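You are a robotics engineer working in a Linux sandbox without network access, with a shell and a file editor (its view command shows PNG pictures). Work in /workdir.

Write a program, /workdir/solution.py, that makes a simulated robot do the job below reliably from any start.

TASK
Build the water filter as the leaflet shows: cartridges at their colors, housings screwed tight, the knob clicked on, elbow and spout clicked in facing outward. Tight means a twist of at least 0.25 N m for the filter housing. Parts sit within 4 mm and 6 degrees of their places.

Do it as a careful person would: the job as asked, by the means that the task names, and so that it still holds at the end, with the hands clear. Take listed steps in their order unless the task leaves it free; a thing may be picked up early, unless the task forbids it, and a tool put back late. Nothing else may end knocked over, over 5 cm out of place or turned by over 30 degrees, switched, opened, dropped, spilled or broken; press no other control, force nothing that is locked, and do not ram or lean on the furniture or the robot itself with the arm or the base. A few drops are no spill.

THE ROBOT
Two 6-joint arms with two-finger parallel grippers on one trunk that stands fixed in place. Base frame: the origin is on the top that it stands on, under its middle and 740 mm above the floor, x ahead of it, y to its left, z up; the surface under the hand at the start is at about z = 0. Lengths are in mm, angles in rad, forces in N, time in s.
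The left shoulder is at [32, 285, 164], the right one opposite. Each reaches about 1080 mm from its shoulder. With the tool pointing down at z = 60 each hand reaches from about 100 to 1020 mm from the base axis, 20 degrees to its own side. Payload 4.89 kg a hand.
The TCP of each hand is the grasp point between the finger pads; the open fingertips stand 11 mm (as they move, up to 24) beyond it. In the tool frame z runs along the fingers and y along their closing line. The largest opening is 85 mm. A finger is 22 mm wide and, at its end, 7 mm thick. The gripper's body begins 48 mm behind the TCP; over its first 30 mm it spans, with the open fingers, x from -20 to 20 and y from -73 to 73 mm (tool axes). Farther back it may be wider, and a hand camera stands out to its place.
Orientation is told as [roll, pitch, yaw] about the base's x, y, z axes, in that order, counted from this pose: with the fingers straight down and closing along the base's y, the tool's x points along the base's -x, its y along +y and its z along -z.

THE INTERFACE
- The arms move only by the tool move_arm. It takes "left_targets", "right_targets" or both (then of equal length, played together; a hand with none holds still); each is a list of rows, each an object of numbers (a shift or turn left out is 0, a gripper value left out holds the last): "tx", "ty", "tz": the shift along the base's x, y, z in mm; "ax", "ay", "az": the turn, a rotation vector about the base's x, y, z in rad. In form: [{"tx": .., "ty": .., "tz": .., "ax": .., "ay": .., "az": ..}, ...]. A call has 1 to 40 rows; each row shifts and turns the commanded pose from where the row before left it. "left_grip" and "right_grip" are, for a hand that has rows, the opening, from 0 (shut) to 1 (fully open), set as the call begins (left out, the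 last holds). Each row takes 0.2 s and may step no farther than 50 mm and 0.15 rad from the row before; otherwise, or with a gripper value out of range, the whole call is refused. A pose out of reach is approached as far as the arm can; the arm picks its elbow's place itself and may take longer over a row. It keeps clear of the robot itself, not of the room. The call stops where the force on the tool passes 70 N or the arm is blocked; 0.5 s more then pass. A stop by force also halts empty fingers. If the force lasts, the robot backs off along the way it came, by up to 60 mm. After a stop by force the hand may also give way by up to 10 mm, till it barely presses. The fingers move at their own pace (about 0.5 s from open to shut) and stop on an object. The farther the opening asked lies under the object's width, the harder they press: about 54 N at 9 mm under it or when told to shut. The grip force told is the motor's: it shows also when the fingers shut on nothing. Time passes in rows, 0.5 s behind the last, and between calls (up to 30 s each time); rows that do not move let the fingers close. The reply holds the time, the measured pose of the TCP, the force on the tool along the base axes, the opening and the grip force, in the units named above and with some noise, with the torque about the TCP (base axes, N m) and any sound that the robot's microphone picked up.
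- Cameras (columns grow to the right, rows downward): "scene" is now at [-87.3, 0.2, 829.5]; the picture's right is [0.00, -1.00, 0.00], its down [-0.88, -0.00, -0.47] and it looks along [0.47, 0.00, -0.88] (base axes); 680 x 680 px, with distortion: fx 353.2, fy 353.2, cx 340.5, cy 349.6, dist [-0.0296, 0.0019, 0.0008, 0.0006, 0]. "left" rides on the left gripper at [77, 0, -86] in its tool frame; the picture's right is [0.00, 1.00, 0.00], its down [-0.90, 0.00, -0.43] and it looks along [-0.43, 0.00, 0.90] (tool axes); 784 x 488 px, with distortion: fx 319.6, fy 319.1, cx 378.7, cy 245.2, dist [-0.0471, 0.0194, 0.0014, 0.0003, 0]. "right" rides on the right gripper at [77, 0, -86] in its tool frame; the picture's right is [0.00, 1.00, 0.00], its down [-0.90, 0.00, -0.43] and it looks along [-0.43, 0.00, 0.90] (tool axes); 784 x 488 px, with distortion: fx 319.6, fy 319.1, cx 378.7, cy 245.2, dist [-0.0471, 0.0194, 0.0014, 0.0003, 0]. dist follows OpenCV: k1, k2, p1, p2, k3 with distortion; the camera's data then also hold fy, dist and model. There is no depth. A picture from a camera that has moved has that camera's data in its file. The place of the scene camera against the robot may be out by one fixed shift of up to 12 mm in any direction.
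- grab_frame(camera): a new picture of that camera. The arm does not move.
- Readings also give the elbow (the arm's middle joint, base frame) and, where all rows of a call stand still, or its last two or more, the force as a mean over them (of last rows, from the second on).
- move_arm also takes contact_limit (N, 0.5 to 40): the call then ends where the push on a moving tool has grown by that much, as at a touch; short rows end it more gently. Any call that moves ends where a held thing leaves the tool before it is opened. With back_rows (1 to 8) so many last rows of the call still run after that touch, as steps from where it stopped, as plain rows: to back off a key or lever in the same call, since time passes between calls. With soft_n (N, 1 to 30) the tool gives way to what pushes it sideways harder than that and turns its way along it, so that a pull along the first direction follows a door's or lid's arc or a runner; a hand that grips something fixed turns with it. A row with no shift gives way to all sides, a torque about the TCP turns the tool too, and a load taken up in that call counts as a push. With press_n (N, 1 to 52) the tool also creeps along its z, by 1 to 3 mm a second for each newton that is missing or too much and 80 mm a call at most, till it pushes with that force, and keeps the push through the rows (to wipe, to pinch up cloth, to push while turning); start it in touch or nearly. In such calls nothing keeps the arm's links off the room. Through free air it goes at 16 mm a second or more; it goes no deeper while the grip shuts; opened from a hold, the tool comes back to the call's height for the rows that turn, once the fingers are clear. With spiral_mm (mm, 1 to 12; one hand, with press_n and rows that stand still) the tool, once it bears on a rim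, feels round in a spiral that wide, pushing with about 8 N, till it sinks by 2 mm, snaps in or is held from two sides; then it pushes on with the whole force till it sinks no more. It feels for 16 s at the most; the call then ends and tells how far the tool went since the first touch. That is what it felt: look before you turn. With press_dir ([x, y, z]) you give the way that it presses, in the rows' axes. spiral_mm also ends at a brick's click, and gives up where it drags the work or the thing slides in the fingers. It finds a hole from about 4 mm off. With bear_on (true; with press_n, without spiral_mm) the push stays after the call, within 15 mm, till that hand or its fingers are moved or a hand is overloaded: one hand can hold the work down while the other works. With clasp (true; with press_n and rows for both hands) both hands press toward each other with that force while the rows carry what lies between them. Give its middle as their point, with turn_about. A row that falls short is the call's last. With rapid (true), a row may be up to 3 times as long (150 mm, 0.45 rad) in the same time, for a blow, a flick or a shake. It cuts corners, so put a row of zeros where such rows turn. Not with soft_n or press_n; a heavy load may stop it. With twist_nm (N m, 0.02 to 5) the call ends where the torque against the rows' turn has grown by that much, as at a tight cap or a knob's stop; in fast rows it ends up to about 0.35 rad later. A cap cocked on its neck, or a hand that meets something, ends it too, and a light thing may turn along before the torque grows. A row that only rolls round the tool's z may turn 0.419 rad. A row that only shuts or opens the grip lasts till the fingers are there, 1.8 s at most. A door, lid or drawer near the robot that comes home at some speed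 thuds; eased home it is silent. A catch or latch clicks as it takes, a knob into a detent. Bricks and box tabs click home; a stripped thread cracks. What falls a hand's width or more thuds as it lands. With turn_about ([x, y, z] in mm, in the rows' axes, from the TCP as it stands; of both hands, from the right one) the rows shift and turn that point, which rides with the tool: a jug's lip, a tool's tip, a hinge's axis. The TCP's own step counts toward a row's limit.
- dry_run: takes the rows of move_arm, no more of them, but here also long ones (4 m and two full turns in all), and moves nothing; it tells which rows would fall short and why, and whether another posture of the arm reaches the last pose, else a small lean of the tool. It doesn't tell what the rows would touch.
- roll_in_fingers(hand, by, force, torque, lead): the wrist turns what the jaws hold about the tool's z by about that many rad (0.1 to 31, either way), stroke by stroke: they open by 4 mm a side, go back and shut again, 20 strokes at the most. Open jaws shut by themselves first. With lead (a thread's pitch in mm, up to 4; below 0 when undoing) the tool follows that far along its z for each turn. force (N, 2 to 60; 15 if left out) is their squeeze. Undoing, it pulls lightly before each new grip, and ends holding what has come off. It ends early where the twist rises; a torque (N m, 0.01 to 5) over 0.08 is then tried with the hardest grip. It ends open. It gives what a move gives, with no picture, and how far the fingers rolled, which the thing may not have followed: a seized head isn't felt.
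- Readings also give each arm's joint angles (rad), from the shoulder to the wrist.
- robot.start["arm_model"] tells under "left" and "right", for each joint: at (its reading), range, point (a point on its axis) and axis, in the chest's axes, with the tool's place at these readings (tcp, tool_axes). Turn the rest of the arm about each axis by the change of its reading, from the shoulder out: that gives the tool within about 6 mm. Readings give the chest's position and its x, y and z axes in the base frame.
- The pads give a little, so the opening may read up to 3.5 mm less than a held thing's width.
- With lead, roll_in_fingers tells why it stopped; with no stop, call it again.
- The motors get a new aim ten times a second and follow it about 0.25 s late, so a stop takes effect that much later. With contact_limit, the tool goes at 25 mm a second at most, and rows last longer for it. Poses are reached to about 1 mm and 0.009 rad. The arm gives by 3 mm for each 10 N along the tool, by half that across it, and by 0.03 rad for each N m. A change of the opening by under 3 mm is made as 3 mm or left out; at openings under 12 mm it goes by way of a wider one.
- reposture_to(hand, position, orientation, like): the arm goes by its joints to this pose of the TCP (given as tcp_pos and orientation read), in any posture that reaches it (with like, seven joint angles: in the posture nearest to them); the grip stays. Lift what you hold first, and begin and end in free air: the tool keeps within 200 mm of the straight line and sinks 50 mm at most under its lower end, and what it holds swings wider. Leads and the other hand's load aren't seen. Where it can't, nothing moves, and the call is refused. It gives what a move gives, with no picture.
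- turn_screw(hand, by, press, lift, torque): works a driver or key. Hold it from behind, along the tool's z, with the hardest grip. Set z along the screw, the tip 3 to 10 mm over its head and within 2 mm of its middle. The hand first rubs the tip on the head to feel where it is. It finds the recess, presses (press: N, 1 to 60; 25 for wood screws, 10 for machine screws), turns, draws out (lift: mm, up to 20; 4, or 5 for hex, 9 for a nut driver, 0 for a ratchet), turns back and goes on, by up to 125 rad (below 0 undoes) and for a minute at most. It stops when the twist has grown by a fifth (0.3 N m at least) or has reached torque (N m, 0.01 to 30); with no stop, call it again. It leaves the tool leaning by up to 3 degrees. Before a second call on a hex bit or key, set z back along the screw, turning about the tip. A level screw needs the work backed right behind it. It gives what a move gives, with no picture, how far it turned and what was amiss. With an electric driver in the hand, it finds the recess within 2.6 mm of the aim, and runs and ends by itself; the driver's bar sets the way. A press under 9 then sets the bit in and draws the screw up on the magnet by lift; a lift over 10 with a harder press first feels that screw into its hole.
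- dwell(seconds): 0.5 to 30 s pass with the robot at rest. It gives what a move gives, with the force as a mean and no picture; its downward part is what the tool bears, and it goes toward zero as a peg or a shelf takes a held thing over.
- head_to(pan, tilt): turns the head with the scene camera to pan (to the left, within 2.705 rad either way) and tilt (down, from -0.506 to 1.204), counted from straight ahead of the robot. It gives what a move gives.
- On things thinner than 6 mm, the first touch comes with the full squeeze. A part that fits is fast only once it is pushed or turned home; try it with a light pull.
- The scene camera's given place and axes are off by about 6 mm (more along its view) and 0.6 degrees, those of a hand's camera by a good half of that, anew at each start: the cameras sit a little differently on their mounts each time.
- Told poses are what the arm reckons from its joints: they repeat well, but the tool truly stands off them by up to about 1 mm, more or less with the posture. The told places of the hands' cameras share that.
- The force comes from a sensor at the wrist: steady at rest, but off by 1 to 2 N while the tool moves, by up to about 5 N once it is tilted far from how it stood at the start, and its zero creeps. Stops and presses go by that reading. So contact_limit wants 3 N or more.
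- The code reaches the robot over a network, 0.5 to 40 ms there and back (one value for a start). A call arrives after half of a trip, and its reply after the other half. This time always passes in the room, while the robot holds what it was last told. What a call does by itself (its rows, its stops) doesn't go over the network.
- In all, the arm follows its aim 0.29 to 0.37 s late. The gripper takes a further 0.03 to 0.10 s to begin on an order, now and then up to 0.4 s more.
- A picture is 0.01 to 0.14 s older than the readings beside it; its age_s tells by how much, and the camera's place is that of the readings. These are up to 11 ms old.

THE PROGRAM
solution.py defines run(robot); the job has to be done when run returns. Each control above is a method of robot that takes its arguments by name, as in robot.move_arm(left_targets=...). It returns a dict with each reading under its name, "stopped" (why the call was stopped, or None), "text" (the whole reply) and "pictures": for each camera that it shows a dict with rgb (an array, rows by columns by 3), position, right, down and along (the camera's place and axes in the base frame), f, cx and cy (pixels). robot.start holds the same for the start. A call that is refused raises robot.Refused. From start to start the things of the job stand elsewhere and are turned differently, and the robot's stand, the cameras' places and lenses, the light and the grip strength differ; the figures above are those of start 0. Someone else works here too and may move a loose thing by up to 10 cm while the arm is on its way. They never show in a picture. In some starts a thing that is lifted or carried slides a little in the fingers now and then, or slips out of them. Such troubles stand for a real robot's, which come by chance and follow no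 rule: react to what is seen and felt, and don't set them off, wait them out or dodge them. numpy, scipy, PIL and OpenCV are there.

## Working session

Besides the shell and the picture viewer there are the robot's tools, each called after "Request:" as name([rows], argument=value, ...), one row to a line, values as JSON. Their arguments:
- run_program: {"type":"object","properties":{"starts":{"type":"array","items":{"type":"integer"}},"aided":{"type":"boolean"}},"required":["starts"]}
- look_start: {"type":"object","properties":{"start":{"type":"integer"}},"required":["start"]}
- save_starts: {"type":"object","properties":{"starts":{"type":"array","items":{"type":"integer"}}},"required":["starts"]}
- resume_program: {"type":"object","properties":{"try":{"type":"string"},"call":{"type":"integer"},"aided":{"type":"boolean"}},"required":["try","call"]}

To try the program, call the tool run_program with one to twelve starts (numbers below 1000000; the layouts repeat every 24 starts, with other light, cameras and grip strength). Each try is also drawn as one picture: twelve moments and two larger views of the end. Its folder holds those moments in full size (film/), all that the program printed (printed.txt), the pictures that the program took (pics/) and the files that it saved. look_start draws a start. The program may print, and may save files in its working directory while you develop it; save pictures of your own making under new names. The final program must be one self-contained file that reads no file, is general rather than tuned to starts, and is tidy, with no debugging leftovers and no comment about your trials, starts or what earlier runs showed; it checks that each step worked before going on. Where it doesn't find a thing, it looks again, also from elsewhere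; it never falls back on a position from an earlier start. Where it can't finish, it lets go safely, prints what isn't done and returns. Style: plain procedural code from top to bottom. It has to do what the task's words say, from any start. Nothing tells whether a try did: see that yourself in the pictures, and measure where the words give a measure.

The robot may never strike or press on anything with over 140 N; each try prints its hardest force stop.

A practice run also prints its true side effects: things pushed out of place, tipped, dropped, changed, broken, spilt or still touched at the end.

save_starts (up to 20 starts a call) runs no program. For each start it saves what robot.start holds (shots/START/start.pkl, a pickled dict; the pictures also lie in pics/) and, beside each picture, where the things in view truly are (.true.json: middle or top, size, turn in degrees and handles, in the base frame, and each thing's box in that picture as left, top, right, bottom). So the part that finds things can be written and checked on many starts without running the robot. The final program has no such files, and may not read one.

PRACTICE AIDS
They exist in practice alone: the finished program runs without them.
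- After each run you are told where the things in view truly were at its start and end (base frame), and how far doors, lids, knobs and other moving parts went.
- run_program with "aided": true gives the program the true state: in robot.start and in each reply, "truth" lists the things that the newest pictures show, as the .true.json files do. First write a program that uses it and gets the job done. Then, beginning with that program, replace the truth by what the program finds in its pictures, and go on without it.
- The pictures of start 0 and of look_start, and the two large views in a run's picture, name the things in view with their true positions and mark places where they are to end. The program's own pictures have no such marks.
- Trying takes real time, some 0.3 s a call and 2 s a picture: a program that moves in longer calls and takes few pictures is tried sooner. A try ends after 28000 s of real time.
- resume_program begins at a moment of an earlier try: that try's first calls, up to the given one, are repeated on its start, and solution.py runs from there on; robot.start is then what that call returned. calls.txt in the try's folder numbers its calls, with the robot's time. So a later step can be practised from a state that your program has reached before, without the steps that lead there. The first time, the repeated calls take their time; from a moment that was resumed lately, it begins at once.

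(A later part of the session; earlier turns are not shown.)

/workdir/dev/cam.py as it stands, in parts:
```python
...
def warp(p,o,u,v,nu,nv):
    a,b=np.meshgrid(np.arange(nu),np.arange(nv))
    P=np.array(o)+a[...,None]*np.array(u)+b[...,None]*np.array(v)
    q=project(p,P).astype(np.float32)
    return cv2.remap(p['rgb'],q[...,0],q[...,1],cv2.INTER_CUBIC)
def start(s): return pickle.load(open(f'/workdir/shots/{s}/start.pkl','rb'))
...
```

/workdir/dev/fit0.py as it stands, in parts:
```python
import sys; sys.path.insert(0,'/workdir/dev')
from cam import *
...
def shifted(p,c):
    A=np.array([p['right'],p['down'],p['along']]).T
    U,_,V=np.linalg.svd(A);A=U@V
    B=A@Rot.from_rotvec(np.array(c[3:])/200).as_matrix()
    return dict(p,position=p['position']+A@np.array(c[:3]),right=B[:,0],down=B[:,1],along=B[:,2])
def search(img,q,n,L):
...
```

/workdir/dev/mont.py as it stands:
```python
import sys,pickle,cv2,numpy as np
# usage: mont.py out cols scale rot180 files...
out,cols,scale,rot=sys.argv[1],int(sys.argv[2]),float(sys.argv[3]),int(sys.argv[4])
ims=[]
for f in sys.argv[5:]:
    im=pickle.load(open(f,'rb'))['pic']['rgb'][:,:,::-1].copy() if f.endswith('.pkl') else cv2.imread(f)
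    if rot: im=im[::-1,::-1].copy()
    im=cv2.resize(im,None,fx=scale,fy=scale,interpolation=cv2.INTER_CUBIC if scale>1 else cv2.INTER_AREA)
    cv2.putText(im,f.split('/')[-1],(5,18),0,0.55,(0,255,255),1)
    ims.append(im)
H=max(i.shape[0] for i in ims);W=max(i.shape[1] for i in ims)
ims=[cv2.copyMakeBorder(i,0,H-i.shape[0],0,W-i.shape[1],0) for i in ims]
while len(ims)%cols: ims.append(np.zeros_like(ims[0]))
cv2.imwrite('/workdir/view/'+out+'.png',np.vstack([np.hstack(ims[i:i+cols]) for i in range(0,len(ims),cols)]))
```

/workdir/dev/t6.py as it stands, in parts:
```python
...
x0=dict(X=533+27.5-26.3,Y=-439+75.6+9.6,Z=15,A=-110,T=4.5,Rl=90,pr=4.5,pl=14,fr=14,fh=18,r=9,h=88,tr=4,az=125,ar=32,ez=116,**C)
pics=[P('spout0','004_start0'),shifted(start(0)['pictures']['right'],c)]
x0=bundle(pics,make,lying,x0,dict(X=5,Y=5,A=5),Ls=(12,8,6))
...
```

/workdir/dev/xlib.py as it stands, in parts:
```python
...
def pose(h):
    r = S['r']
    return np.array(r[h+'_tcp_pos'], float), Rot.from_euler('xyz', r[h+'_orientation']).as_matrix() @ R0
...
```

View /workdir/view/a.png

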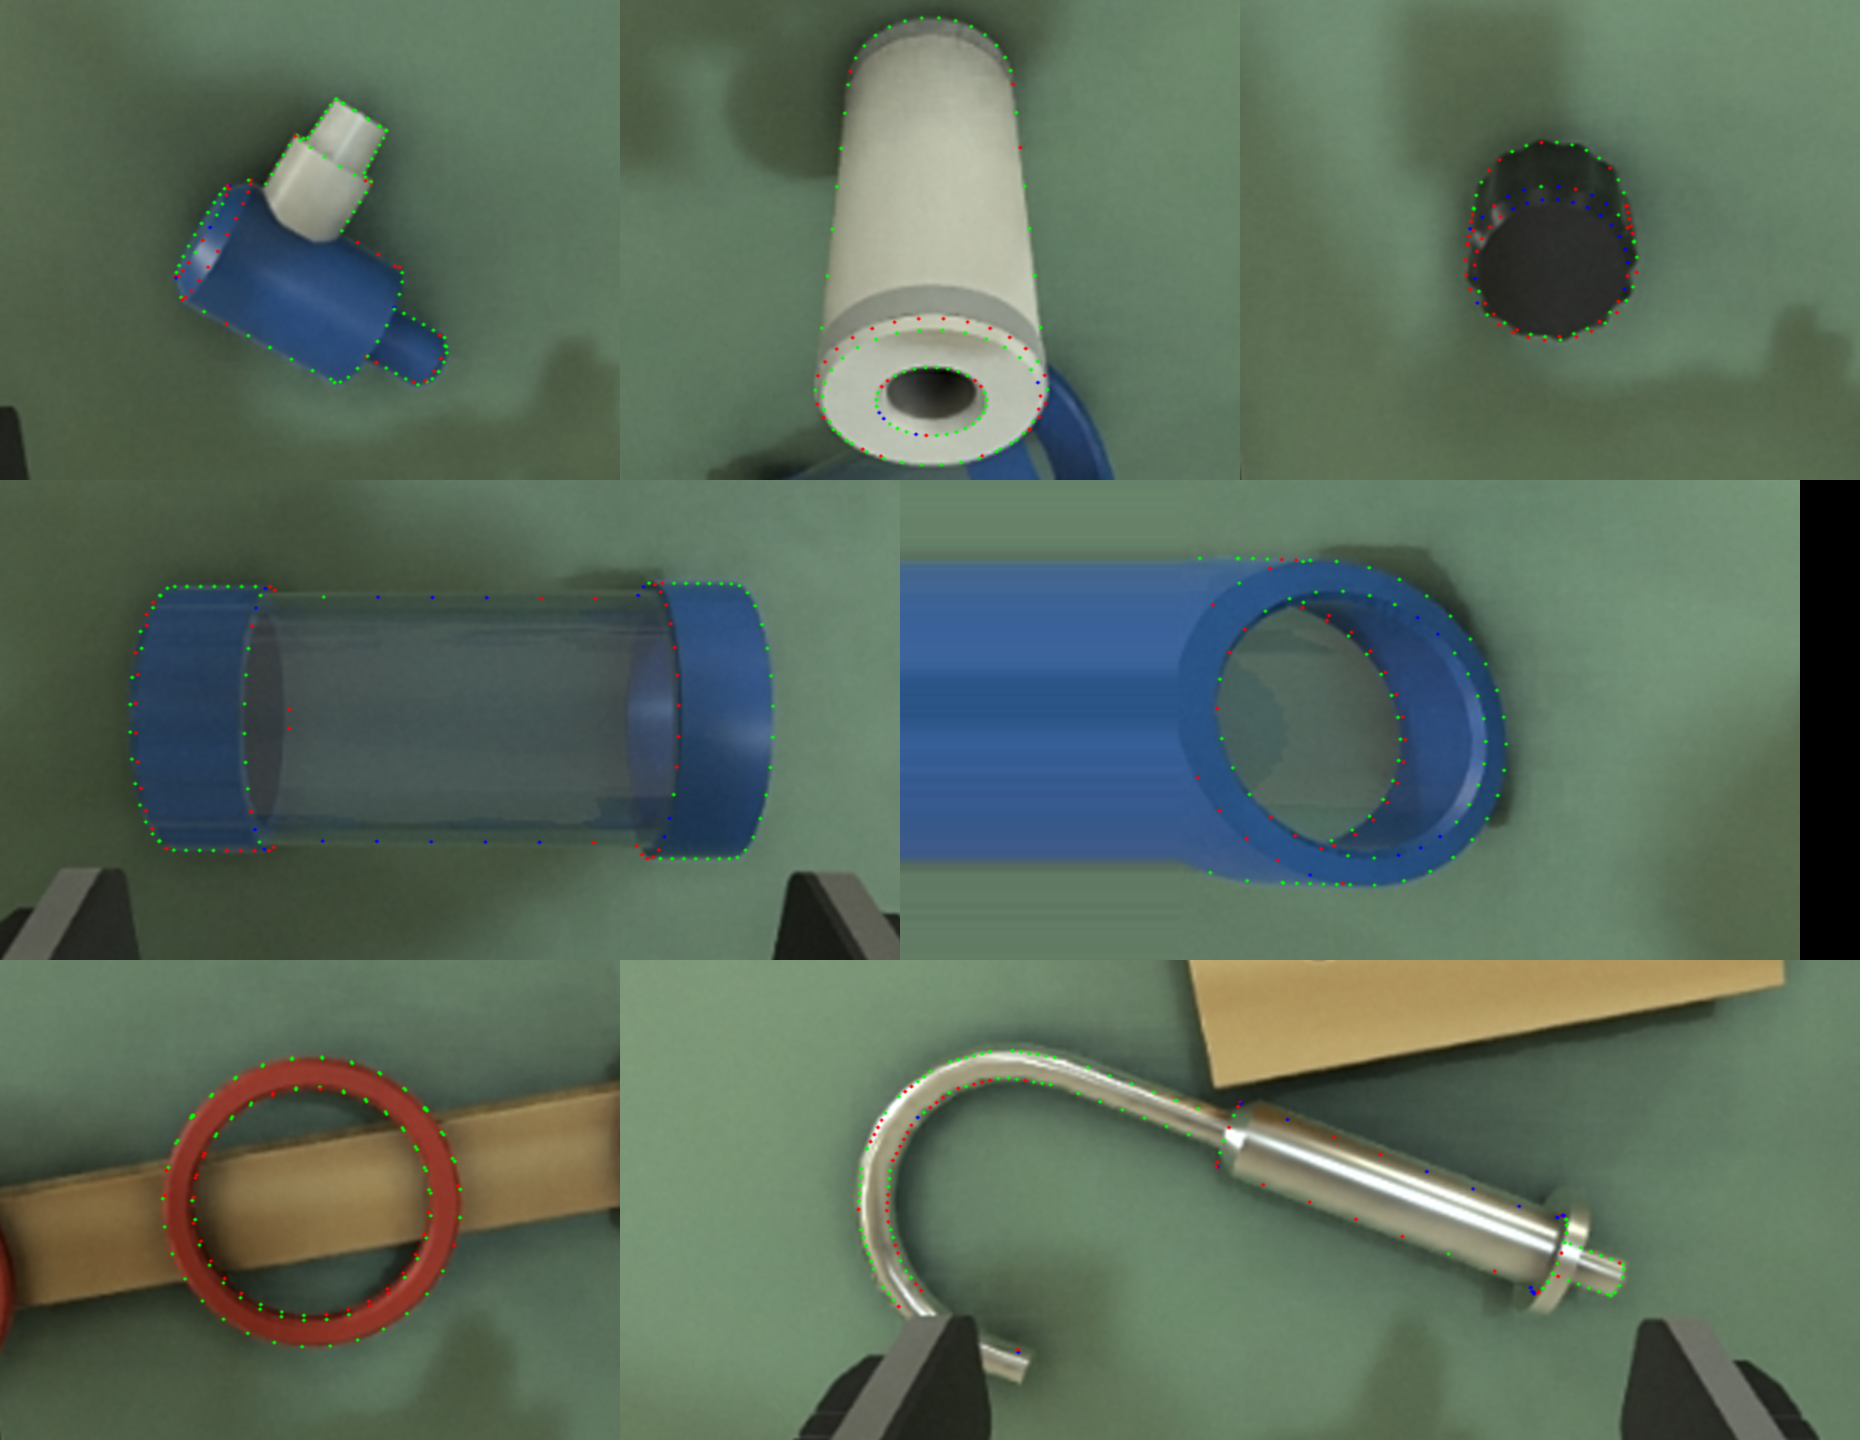

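```bash
cd /workdir
python3 - <<'E'
import sys; sys.path.insert(0,'/workdir/dev')
from cam import *
np.set_printoptions(precision=1,suppress=True,linewidth=200)
for s in range(24):
    d=start(s);m=d['arm_model'];p=d['pictures']['scene']
    print(s,m['left']['point'][0],m['right']['point'][0],d['chest position'],'L',d['left_tcp_pos'],d['left_joint angles'][0],'R',d['right_tcp_pos'],p['position'],round(p['f']),d['head pan, tilt'],round(d['pictures']['left']['f']),round(d['pictures']['right']['f']),d['pictures']['left']['rgb'].shape)
ims=[]
for s in (0,1,6,11,18,20):
    p=start(s)['pictures']['scene']
    im=warp(p,[1100,1100,0],[0,-4,0],[-4,0,0],550,350)[:,:,::-1].copy()
    for x in range(-200,1101,100):
        im[min((1100-x)//4,349),::5]=(0,0,255); cv2.putText(im,str(x),(0,(1100-x)//4),0,.35,(0,255,255))
    for y in range(-1000,1101,200):
        im[::5,(1100-y)//4]=(0,0,255); cv2.putText(im,str(y),((1100-y)//4,345),0,.35,(0,255,255))
    ims.append(im)
cv2.imwrite('/workdir/view/a.png',np.vstack([np.hstack(ims[:3]),np.hstack(ims[3:])]))
E
```

```text
0 [60.0, 420.0, 0.0] [60.0, -420.0, 0.0] [0.1, 0.2, 164.1] L [529.1, 186.4, 337.1] 0.204 R [660.5, -325.1, 300.2] [-87.3   0.2 829.5] 353 [0.002, 1.082] 320 320 (488, 784, 3)
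1 [60.0, 420.0, 0.0] [60.0, -420.0, 0.0] [0.0, -0.0, 164.0] L [561.0, 9.2, 301.7] 0.478 R [434.2, -431.3, 339.7] [-91.   -3.3 826.5] 288 [-0.049, 1.124] 320 320 (488, 784, 3)
2 [60.0, 420.0, 0.0] [60.0, -420.0, 0.0] [0.1, -0.2, 163.9] L [545.5, 375.9, 307.9] -0.188 R [531.1, -180.8, 337.8] [-84.6  -0.3 832. ] 302 [-0.003, 1.049] 320 320 (488, 784, 3)
3 [60.0, 420.0, 0.0] [60.0, -420.0, 0.0] [-0.1, -0.1, 163.9] L [522.1, 205.9, 353.2] 0.168 R [639.4, -392.6, 313.5] [-83.3   2.5 833.2] 297 [0.033, 1.033] 320 320 (488, 784, 3)
4 [60.0, 420.0, 0.0] [60.0, -420.0, 0.0] [-0.1, 0.2, 163.9] L [546.9, 124.3, 290.5] 0.309 R [588.1, -362.5, 262.1] [-86.7  -0.9 830. ] 312 [-0.012, 1.075] 320 320 (488, 784, 3)
5 [60.0, 420.0, 0.0] [60.0, -420.0, 0.0] [-0.1, -0.0, 164.0] L [438.0, 404.6, 354.6] -0.321 R [474.9, 5.6, 271.3] [-92.   21.7 828.4] 297 [0.309, 1.098] 320 320 (488, 784, 3)
6 [60.0, 420.0, 0.0] [60.0, -420.0, 0.0] [0.2, -0.0, 164.0] L [385.1, -54.5, 337.1] 0.735 R [394.1, -453.4, 315.6] [-89.9 -22.2 830.3] 376 [-0.307, 1.072] 320 320 (488, 784, 3)
7 [60.0, 420.0, 0.0] [60.0, -420.0, 0.0] [-0.0, 0.1, 164.0] L [628.4, 77.7, 261.5] 0.339 R [637.3, -482.7, 263.0] [-80.5 -24.2 839.9] 296 [-0.295, 0.949] 320 320 (488, 784, 3)
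8 [60.0, 420.0, 0.0] [60.0, -420.0, 0.0] [0.1, 0.0, 163.9] L [557.8, 215.2, 254.0] 0.138 R [611.9, -406.9, 256.3] [-80.3  -2.3 836.1] 342 [-0.03, 0.995] 320 320 (488, 784, 3)
9 [60.0, 420.0, 0.0] [60.0, -420.0, 0.0] [-0.1, 0.0, 164.0] L [489.0, 274.7, 314.2] 0.026 R [603.8, -258.4, 291.9] [-90.   -2.  827.2] 311 [-0.028, 1.114] 320 320 (488, 784, 3)
10 [60.0, 420.0, 0.0] [60.0, -420.0, 0.0] [-0.0, 0.2, 164.1] L [517.1, 307.4, 254.4] -0.047 R [535.7, -165.3, 357.3] [-80.7  11.1 836.6] 350 [0.14, 0.99] 320 320 (488, 784, 3)
11 [60.0, 420.0, 0.0] [60.0, -420.0, 0.0] [-0.0, -0.1, 164.2] L [582.4, 411.8, 285.8] -0.244 R [551.3, -104.5, 305.6] [-91.8   5.  825.9] 319 [0.073, 1.133] 320 320 (488, 784, 3)
12 [60.0, 420.0, 0.0] [60.0, -420.0, 0.0] [-0.0, 0.0, 164.1] L [585.8, 432.0, 262.8] -0.281 R [557.9, -59.7, 268.2] [-89.4   9.5 828.2] 310 [0.133, 1.101] 320 320 (488, 784, 3)
13 [60.0, 420.0, 0.0] [60.0, -420.0, 0.0] [0.1, 0.2, 164.1] L [474.5, 21.1, 286.2] 0.531 R [518.0, -407.0, 292.3] [-91.3 -10.2 826.8] 297 [-0.147, 1.121] 320 320 (488, 784, 3)
14 [60.0, 420.0, 0.0] [60.0, -420.0, 0.0] [0.1, -0.2, 164.0] L [600.4, 313.5, 252.7] -0.051 R [513.2, -226.5, 350.1] [-85.4   0.9 831.2] 298 [0.012, 1.059] 320 320 (488, 784, 3)
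15 [60.0, 420.0, 0.0] [60.0, -420.0, 0.0] [0.0, -0.0, 164.0] L [556.9, 67.0, 340.9] 0.396 R [480.8, -288.7, 357.6] [-86.4  -6.9 830.5] 379 [-0.093, 1.068] 320 320 (488, 784, 3)
16 [60.0, 420.0, 0.0] [60.0, -420.0, 0.0] [-0.0, 0.1, 164.0] L [552.9, 94.9, 317.1] 0.354 R [493.7, -448.9, 343.6] [-82.  -11.6 835.3] 377 [-0.148, 1.007] 320 320 (488, 784, 3)
17 [60.0, 420.0, 0.0] [60.0, -420.0, 0.0] [0.1, -0.0, 164.1] L [527.3, 192.0, 309.6] 0.194 R [568.6, -302.1, 261.0] [-89.4  -4.5 827.8] 296 [-0.065, 1.105] 320 320 (488, 784, 3)
18 [60.0, 420.0, 0.0] [60.0, -420.0, 0.0] [-0.0, 0.2, 164.1] L [519.8, 211.0, 332.2] 0.157 R [502.5, -248.9, 305.6] [-78.7   1.2 837.9] 336 [0.014, 0.974] 320 320 (488, 784, 3)
19 [60.0, 420.0, 0.0] [60.0, -420.0, 0.0] [-0.0, -0.2, 164.1] L [552.5, 329.4, 281.5] -0.089 R [549.2, -114.4, 341.9] [-98.5  10.8 821.6] 364 [0.173, 1.201] 320 320 (488, 784, 3)
20 [60.0, 420.0, 0.0] [60.0, -420.0, 0.0] [-0.1, 0.0, 164.2] L [580.1, 325.2, 256.4] -0.077 R [590.8, -127.0, 268.2] [-93.8  18.5 826.2] 290 [0.272, 1.129] 320 320 (488, 784, 3)
21 [60.0, 420.0, 0.0] [60.0, -420.0, 0.0] [-0.2, 0.1, 163.9] L [558.2, 55.5, 316.8] 0.414 R [348.5, -750.2, 259.4] [-91.2  -3.  826.3] 296 [-0.044, 1.127] 320 320 (488, 784, 3)
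22 [60.0, 420.0, 0.0] [60.0, -420.0, 0.0] [0.0, 0.1, 164.0] L [602.0, 161.7, 251.9] 0.22 R [673.3, -388.3, 300.6] [-80.5   6.1 836.2] 359 [0.077, 0.995] 320 320 (488, 784, 3)
23 [60.0, 420.0, 0.0] [60.0, -420.0, 0.0] [0.0, -0.0, 163.9] L [521.0, 312.4, 345.9] -0.058 R [549.1, -113.1, 312.1] [-95.6  11.1 823.6] 379 [0.171, 1.166] 320 320 (488, 784, 3)
```

View /workdir/view/a.png

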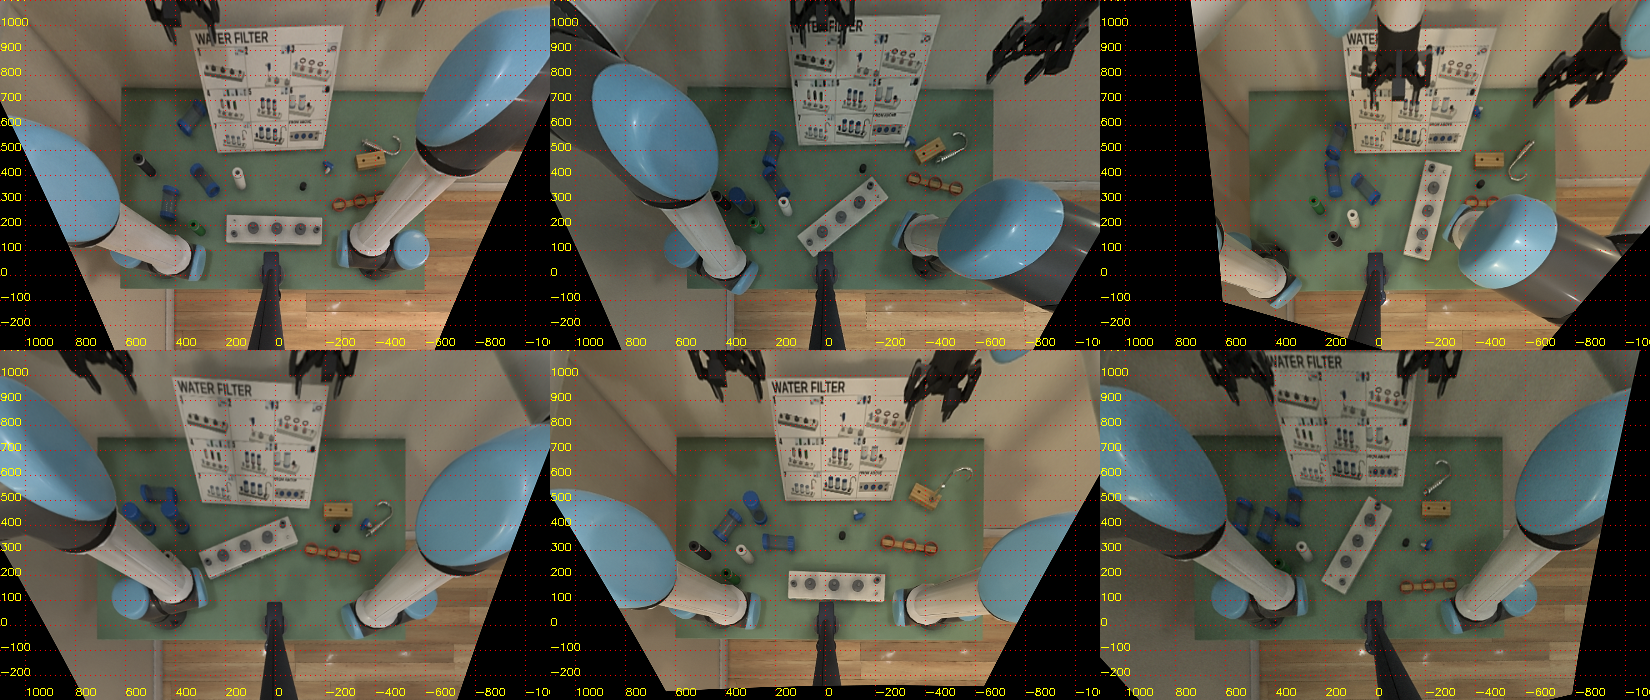

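```bash
cd /workdir; mkdir -p src; cat > src/10_geometry.py <<'E'
"""Builds the water filter in the leaflet's order: elbow, seal rings, cartridges, housings, knob, spout.

Lengths are in mm and angles in rad. A pose is a 4 x 4 matrix. A part's frame has its origin at the
middle of its foot, z up its axis and x along its nozzle or hook. All that is known about the robot
and the things on the table is kept in one dict, called job.
"""
import itertools

import cv2
import numpy as np
from scipy.spatial.transform import Rotation


# ---------------------------------------------------------------- poses

def pose(position=(0, 0, 0), turn=(0, 0, 0)):
    """The pose with this position and rotation vector."""
    frame = np.eye(4)
    frame[:3, :3] = Rotation.from_rotvec(turn).as_matrix()
    frame[:3, 3] = position
    return frame


def spin(angle):
    return pose(turn=(0, 0, angle))


def pitch(angle):
    return pose(turn=(0, angle, 0))


def shifted(frame, shift):
    moved = frame.copy()
    moved[..., :3, 3] += shift
    return moved


def raised(frame, height):
    return shifted(frame, (0, 0, height))


def inverse(frame):
    return np.linalg.inv(frame)


def carried(frame, points):
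    """Points given in a frame (or in each of several frames), in that frame's parent."""
    return np.asarray(points, float) @ np.swapaxes(frame[..., :3, :3], -1, -2) + frame[..., None, :3, 3]


def turn_between(first, second):
    return Rotation.from_matrix(second[:3, :3] @ first[:3, :3].T).as_rotvec()


def length(vectors):
    return np.sqrt(np.sum(np.square(vectors), axis=-1))


def unit(vectors):
    return vectors / np.maximum(length(vectors), 1e-9)[..., None]


def heading(vector):
    return np.arctan2(vector[1], vector[0])


def wrapped(angle):
    return (angle + np.pi) % (2 * np.pi) - np.pi


def circle(count):
    return np.arange(count) * 2 * np.pi / count


def line(first, second, step=5.0, turn=0.05):
    """Poses on the straight way from one pose to another, without the first."""
    shift, rotation = second[:3, 3] - first[:3, 3], turn_between(first, second)
    count = int(max(1, np.ceil(length(shift) / step), np.ceil(length(rotation) / turn)))
    share = np.arange(1, count + 1)[:, None] / count
    frames = np.tile(first, (count, 1, 1))
    frames[:, :3, :3] = Rotation.from_rotvec(share * rotation).as_matrix() @ first[:3, :3]
    return shifted(frames, share * shift)


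E
cat > src/20_shapes.py <<'E'
# ---------------------------------------------------------------- the shapes of the things

def turned(colour, profile, at=(0, 0, 0), axis=(0, 0, 1), bore=0.0, rims=True):
    """A round solid, from its (height, radius) profile along an axis."""
    heights, radii = np.array(profile, float).T
    return dict(colour=colour, heights=heights, radii=radii, at=np.array(at, float),
                axis=unit(np.array(axis, float)), bore=bore, rims=rims)


def block(colour, low, high):
    return dict(colour=colour, low=np.array(low, float), high=np.array(high, float))


def tube(colour, points, radius):
    return [turned(colour, [(0, radius), (length(b - a), radius)], a, b - a, rims=False)
            for a, b in zip(points, points[1:])]


def cartridge(colour):
    return [turned(colour, [(1, 18.6), (88.8, 18.6), (90, 17.4)])]


# Places on the base, whose x runs from the inlet to the outlet.
DECK, SOCKET_TOP, STEM_TOP, BOSS_TOP, PEG_TOP = 30.0, 45.0, 40.5, 49.0, 65.0
INLET, OUTLET, STEM = (-162.0, 0.0), (152.0, 24.0), (152.0, -26.0)
BOSSES = [(-100.0, 0.0), (-10.0, 0.0), (80.0, 0.0)]
CARTRIDGES = ["white cartridge", "black cartridge", "green cartridge"]
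PIN = 14.0
HOOK = np.array([(0, 0, 88)] + [(33 - 33 * np.cos(a), 0, 124 + 33 * np.sin(a)) for a in np.linspace(0, np.pi, 7)]
                + [(66, 0, 114)])

SHAPES = {
    "base": [block("white", (-184.4, -51.4, 1), (184.4, 51.4, 28.6)),
             turned("white", [(DECK, 4), (STEM_TOP, 4)], STEM + (0,))]
            + [turned("grey", [(DECK, 20.7), (46, 20.7), (BOSS_TOP, 18.5)], at + (0,)) for at in BOSSES]
            + [turned("grey", [(48, 6.5), (62.5, 6.5), (PEG_TOP, 4.5)], at + (0,)) for at in BOSSES]
            + [turned("grey", [(DECK, 12), (SOCKET_TOP, 12)], at + (0,)) for at in (INLET, OUTLET)],
    "elbow": [turned("blue", [(0, 3.5), (1.2, 4.7), (PIN + 0.5, 4.7)]),
              turned("blue", [(PIN, 11), (42.5, 11), (45, 8.5)]),
              turned("white", [(9.5, 7.1), (20.6, 7.1)], (0, 0, 33), (1, 0, 0)),
              turned("white", [(20.2, 5.3), (28.8, 4.8)], (0, 0, 33), (1, 0, 0))],
    "ring": [turned("red", [(1.2, 27), (3.8, 27)], bore=21.9)],
    "white cartridge": cartridge("white"),
    "black cartridge": cartridge("black"),
    "green cartridge": cartridge("green"),
    "housing": [turned("blue", [(0, 27.9), (16.6, 27.9)], bore=22.5),
                turned("clear", [(16.6, 25), (92.6, 25)], rims=False),
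                turned("blue", [(92.6, 26.7), (112, 26.7), (113.5, 25.2)])],
    "knob": [turned("black", [(0, 13), (20, 13), (21.5, 11.5)])],
    "spout": [turned("metal", [(0, 4.7), (PIN + 0.5, 4.7)]),
              turned("metal", [(PIN, 14), (18, 14)]),
              turned("metal", [(17.5, 9), (86, 9), (89, 4.5)])] + tube("metal", HOOK, 4.2),
    "holder": [block("wood", (-55, -26, 0), (55, 26, 22))],
    "rest": [block("wood", (-110, -11, 0), (110, 11, 12))],
}


def distance_to(solids, points, hollow=False):
    """How far points, given in a thing's frame, lie outside its solids (below 0: inside)."""
    nearest = np.full(points.shape[:-1], np.inf)
    for solid in solids:
        if "low" in solid:
            beyond = np.maximum(solid["low"] - points, points - solid["high"])
        else:
            offset = points - solid["at"]
            height = offset @ solid["axis"]
            radius = np.sqrt(np.maximum(np.sum(offset * offset, axis=-1) - height ** 2, 0))
            across = radius - np.interp(height, solid["heights"], solid["radii"])
            if hollow and solid["bore"]:
                across = np.maximum(across, solid["bore"] - radius)
            beyond = np.stack([across, np.maximum(solid["heights"][0] - height, height - solid["heights"][-1])], -1)
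        nearest = np.minimum(nearest, length(np.maximum(beyond, 0)) + np.minimum(beyond.max(axis=-1), 0))
    return nearest


E
cat > src/30_arm.py <<'E'
# ---------------------------------------------------------------- the arms

SIDE = {"left": 1.0, "right": -1.0}
OTHER = {"left": "right", "right": "left"}
DOWN = np.diag([-1.0, 1.0, -1.0, 1.0])
UP = np.array([0.0, 0.0, 1.0])
# The left arm's measures; the right arm is its mirror image.
SHOULDER = np.array([60.0, 420.0, 164.0])
UPPER_ARM, FOREARM, WRIST_ASIDE, WRIST_AHEAD, HAND_LENGTH = 425.0, 392.0, 134.0, 100.0, 242.0
JOINT_LOW = np.array([-1.6, -1.3, 0.35, -1.05, 0.3, -3.0])
JOINT_HIGH = np.array([1.6, 1.6, 2.78, 4.6, 2.6, 3.0])
FULL_OPENING = 85.0


def joints_for(hand, tools):
    """The six joint angles for tool poses, elbow up; nan where a pose is out of reach."""
    mirror = np.array([1, SIDE[hand], 1])
    tool_x, tool_z = tools[..., :3, 0] * mirror, tools[..., :3, 2] * mirror
    wrist = tools[..., :3, 3] * mirror - SHOULDER - HAND_LENGTH * tool_z
    with np.errstate(invalid="ignore", divide="ignore"):
        bearing = np.arctan2(wrist[..., 1], wrist[..., 0]) + np.arcsin(WRIST_ASIDE / length(wrist[..., :2]))
        ahead = np.stack([np.cos(bearing), np.sin(bearing), 0 * bearing], -1)
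        aside = np.cross(UP, ahead)
        link = np.cross(tool_z, aside)
        bend = np.arctan2(length(link), -np.sum(tool_z * aside, -1))
        link = unit(link)
        end = wrist - WRIST_AHEAD * link
        out, up = np.sum(end * ahead, -1), end[..., 2]
        elbow = np.arccos((out ** 2 + up ** 2 - UPPER_ARM ** 2 - FOREARM ** 2) / (2 * UPPER_ARM * FOREARM))
        lift = np.arctan2(out, up) - np.arctan2(FOREARM * np.sin(elbow), UPPER_ARM + FOREARM * np.cos(elbow))
        nod = lift + elbow + np.arctan2(link[..., 2], np.sum(link * ahead, -1))
        roll = np.arctan2(np.sum(np.cross(tool_z, link) * tool_x, -1), -np.sum(link * tool_x, -1))
        joints = np.stack([-bearing, lift, elbow, nod, bend, roll], -1)
        joints[~np.all((joints > JOINT_LOW) & (joints < JOINT_HIGH), -1)] = np.nan
    return joints


def arm_at(hand, joints):
    """For rows of joint angles: the tool poses, and spheres (centres, radii) that fill the arm up to the hand."""
    swing, lift, elbow, nod, bend, roll = np.atleast_2d(joints).T[..., None]
    ahead = np.hstack([np.cos(swing), -np.sin(swing), 0 * swing])
    aside = np.cross(UP, ahead)
    knee = SHOULDER + UPPER_ARM * (np.sin(lift) * ahead + np.cos(lift) * UP)
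    end = knee + FOREARM * (np.sin(lift + elbow) * ahead + np.cos(lift + elbow) * UP)
    link = np.cos(lift + elbow - nod) * ahead - np.sin(lift + elbow - nod) * UP
    wrist = end - WRIST_ASIDE * aside + WRIST_AHEAD * link
    tool_z = -np.cos(bend) * aside - np.sin(bend) * np.cross(link, aside)
    tool_x = -np.cos(roll) * link + np.sin(roll) * np.cross(tool_z, link)
    mirror = np.array([1, SIDE[hand], 1])
    tools = np.tile(np.eye(4), (len(swing), 1, 1))
    tools[:, :3, 0], tools[:, :3, 2] = tool_x * mirror, tool_z * mirror
    tools[:, :3, 1] = np.cross(tools[:, :3, 2], tools[:, :3, 0])
    tools[:, :3, 3] = (wrist + HAND_LENGTH * tool_z) * mirror
    rods = [(SHOULDER - 140 * UP + 0 * aside, SHOULDER + 0 * aside, 72, 4),
            (SHOULDER - 80 * aside, SHOULDER - 185 * aside, 82, 5),
            (SHOULDER - 138 * aside, knee - 138 * aside, 58, 8),
            (knee - 150 * aside, knee, 66, 4),
            (knee, end, 46, 9),
            (end + 20 * aside, end - 100 * aside, 44, 4),
            (wrist - (WRIST_AHEAD + 20) * link, wrist - 20 * tool_z, 44, 4)]
    centres = np.concatenate([np.linspace(a, b, count, axis=1) for a, b, _, count in rods], axis=1)
    radii = np.concatenate([np.full(count, float(radius)) for _, _, radius, count in rods])
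    return tools, centres * mirror, radii


def fingertip(opening):
    """How far the fingertips stand beyond the TCP; the fingers swing on links."""
    return np.sqrt(57.5 ** 2 - (opening / 2 - 5.6) ** 2) - 32.8


E
cat > dev/xlib.py <<'E'
import pickle
np.set_printoptions(precision=2, suppress=True, linewidth=170)
D=np.radians
S={}
def note(r):
    S['r']=r
    if 'truth' in r: S['truth']=r['truth']
    return r
def tool(h):
    r=S['r'];T=np.eye(4);T[:3,:3]=Rotation.from_euler('xyz',r[h+'_orientation']).as_matrix();T=T@DOWN;T[:3,3]=r[h+'_tcp_pos'];return T
def qs(h): return np.delete(S['r'][h+'_joint angles'],2)
def rows(h,Ts):
    out=[];a=tool(h)
    for b in Ts:
        out.append(dict(zip(('tx','ty','tz','ax','ay','az'),map(float,np.r_[b[:3,3]-a[:3,3],turn_between(a,b)]))));a=b
    return out
def rep(h,tag,T=None):
    r=S['r'];c=tool(h)
    extra=[l for l in r['text'].split('\n') if not any(l.startswith(k) for k in ('t:','left_','right_','chest','head','left joints','right joints'))]
    print(tag,'t',r['t'],c[:3,3],'' if T is None else ('err',c[:3,3]-T[:3,3],np.degrees(turn_between(T,c))),'F',r[h+'_force'],'M',r[h+'_torque'],'w',r[h+'_gripper_width'],r[h+'_finger_force'],r['stopped'] or '',extra or '')
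def follow(h,Ts,tag='',grip=None,**kw):
    R=rows(h,Ts)
    while R:
        a={h+'_targets':R[:40]};R=R[40:]
        if grip is not None: a[h+'_grip']=grip/85
        r=note(S['robot'].move_arm(**a,**kw))
        if r['stopped']: break
    if tag: rep(h,tag,Ts[-1])
    return r
def lin(h,T,tag='',step=30,turn=.1,**kw): return follow(h,line(tool(h),T,step,turn),tag,**kw)
def jgo(h,T,tag='',**kw):
    a=qs(h);b=joints_for(h,T);assert not np.isnan(b).any(),('no ik',T)
    for n in range(1,200):
        Ts=arm_at(h,np.linspace(a,b,n+1))[0]
        if all(length(x[:3,3]-y[:3,3])<42 and length(turn_between(x,y))<.13 for x,y in zip(Ts,Ts[1:])): break
    Ts[-1]=T
    return follow(h,Ts[1:],tag,**kw)
def grip(h,w,tag='grip'):
    r=note(S['robot'].move_arm(**{h+'_targets':[{}],h+'_grip':w/85}))
    if tag: rep(h,tag)
def fine(h,T,tag='fine'):
    for i in range(5):
        c=tool(h)
        if length(c[:3,3]-T[:3,3])<.45 and length(turn_between(c,T))<.005: break
        lin(h,T)
    rep(h,tag+str(i),T)
def snap(cam,name):
    r=S['robot'].grab_frame(camera=cam)
    if 'truth' in r: S['truth']=r['truth']
    pickle.dump({'pic':r['pictures'][cam],'truth':r.get('truth'),'read':{k:v for k,v in S['r'].items() if k not in('pictures','truth')}},open(name+'.pkl','wb'))
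def tr(name):
    for t in S.get('truth',[]):
        if name in t['name']: print('   truth',t['name'],t['centre'],'yaw',t['yaw'],'tilt',t['tilt'],t['foot_top_z'])
def press(h,tag,n=3,**kw):
    r=note(S['robot'].move_arm(**{h+'_targets':[{}]*n},**kw));rep(h,tag);return r
def begin(robot):
    S['robot']=robot;note(robot.start)
def frame(x,z,p):
    T=np.eye(4);z=unit(np.array(z,float));x=np.array(x,float);x=unit(x-(x@z)*z);T[:3,0]=x;T[:3,2]=z;T[:3,1]=np.cross(z,x);T[:3,3]=p;return T
def topdown(p,yaw): return pose(p,(0,0,yaw))@DOWN
def watch(h,target,dist,yaw,pit):
    T=spin(D(yaw))@pitch(-D(pit-25.5))@DOWN
    T[:3,3]=np.array(target)-dist*(T[:3,:3]@[-.4307,0,.9025])-T[:3,:3]@[77,0,-86];return T
def lying(p,head,slope,roll): return pose(p,(0,0,D(head)))@pitch(D(90+slope))@spin(D(roll))
BASE0=pose((177.3,-10.2,0),(0,0,D(88.9)))
def site(xy,z): return carried(BASE0,[xy+(z,)])[0]
E
cat > dev/mk.sh <<'E'
cd /workdir; cat src/10* src/20* src/30* dev/xlib.py dev/$1 > solution.py
E
cat > dev/t7.py <<'E'
import sys; sys.path.insert(0,'/workdir/dev')
from cam import start
exec(open('/workdir/solution.py').read())
for s in (0,5,21):
    note(start(s))
    for h in SIDE: print(joints_for(h,tool(h)),qs(h),(arm_at(h,qs(h))[0][0]-tool(h))[:3,3])
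for n in ('b6','b9','mast'):
    note(pickle.load(open(f'/workdir/runs/005_start0/{n}.pkl','rb'))['read']) if 0 else None
T=watch('right',[177,-130,45],160,160,62);print(T[:3,3],joints_for('right',T),'[0.309, -0.138, 0.0, 2.381, 1.717, 1.192, -2.587]',arm_at('right',joints_for('right',T))[0][0]-T)
T=watch('left',[364,258,28],180,39,50);print(joints_for('left',T),'[0.449, -0.195, 0.0, 2.574, 2.578, 1.953, 1.091]')
E
echo > dev/x3.py; sh dev/mk.sh x3.py; python3 dev/t7.py
```

```text
[0.2  0.03 1.56 1.6  1.57 0.2 ] [0.2  0.04 1.56 1.59 1.57 0.2 ] [ 0.01 -0.24  0.15]
[-0.07  0.24  1.41  1.66  1.57 -0.07] [-0.07  0.24  1.42  1.66  1.57 -0.07] [-0.18 -0.34  0.17]
[-0.32 -0.33  1.82  1.49  1.57 -0.32] [-0.32 -0.33  1.82  1.49  1.57 -0.32] [-0.34 -0.19 -0.38]
[0.57 0.22 1.52 1.74 1.57 0.57] [0.57 0.22 1.52 1.74 1.57 0.57] [0.09 0.19 0.22]
[0.41 0.26 1.35 1.61 1.57 0.41] [0.41 0.26 1.35 1.61 1.57 0.41] [-0.61 -0.45  0.01]
[-1.16 -0.16  1.94  1.78  1.57 -1.16] [-1.16 -0.15  1.94  1.78  1.57 -1.16] [-0.28 -0.24 -0.44]
[ 203.53 -139.66   96.76] [ 0.31 -0.13  2.38  1.71  1.2  -2.58] [0.309, -0.138, 0.0, 2.381, 1.717, 1.192, -2.587] [[ 0.  0. -0. -0.]
 [ 0. -0.  0.  0.]
 [-0. -0. -0. -0.]
 [ 0.  0.  0.  0.]]
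[ 0.45 -0.2   2.57  2.57  1.96  1.09] [0.449, -0.195, 0.0, 2.574, 2.578, 1.953, 1.091]
```

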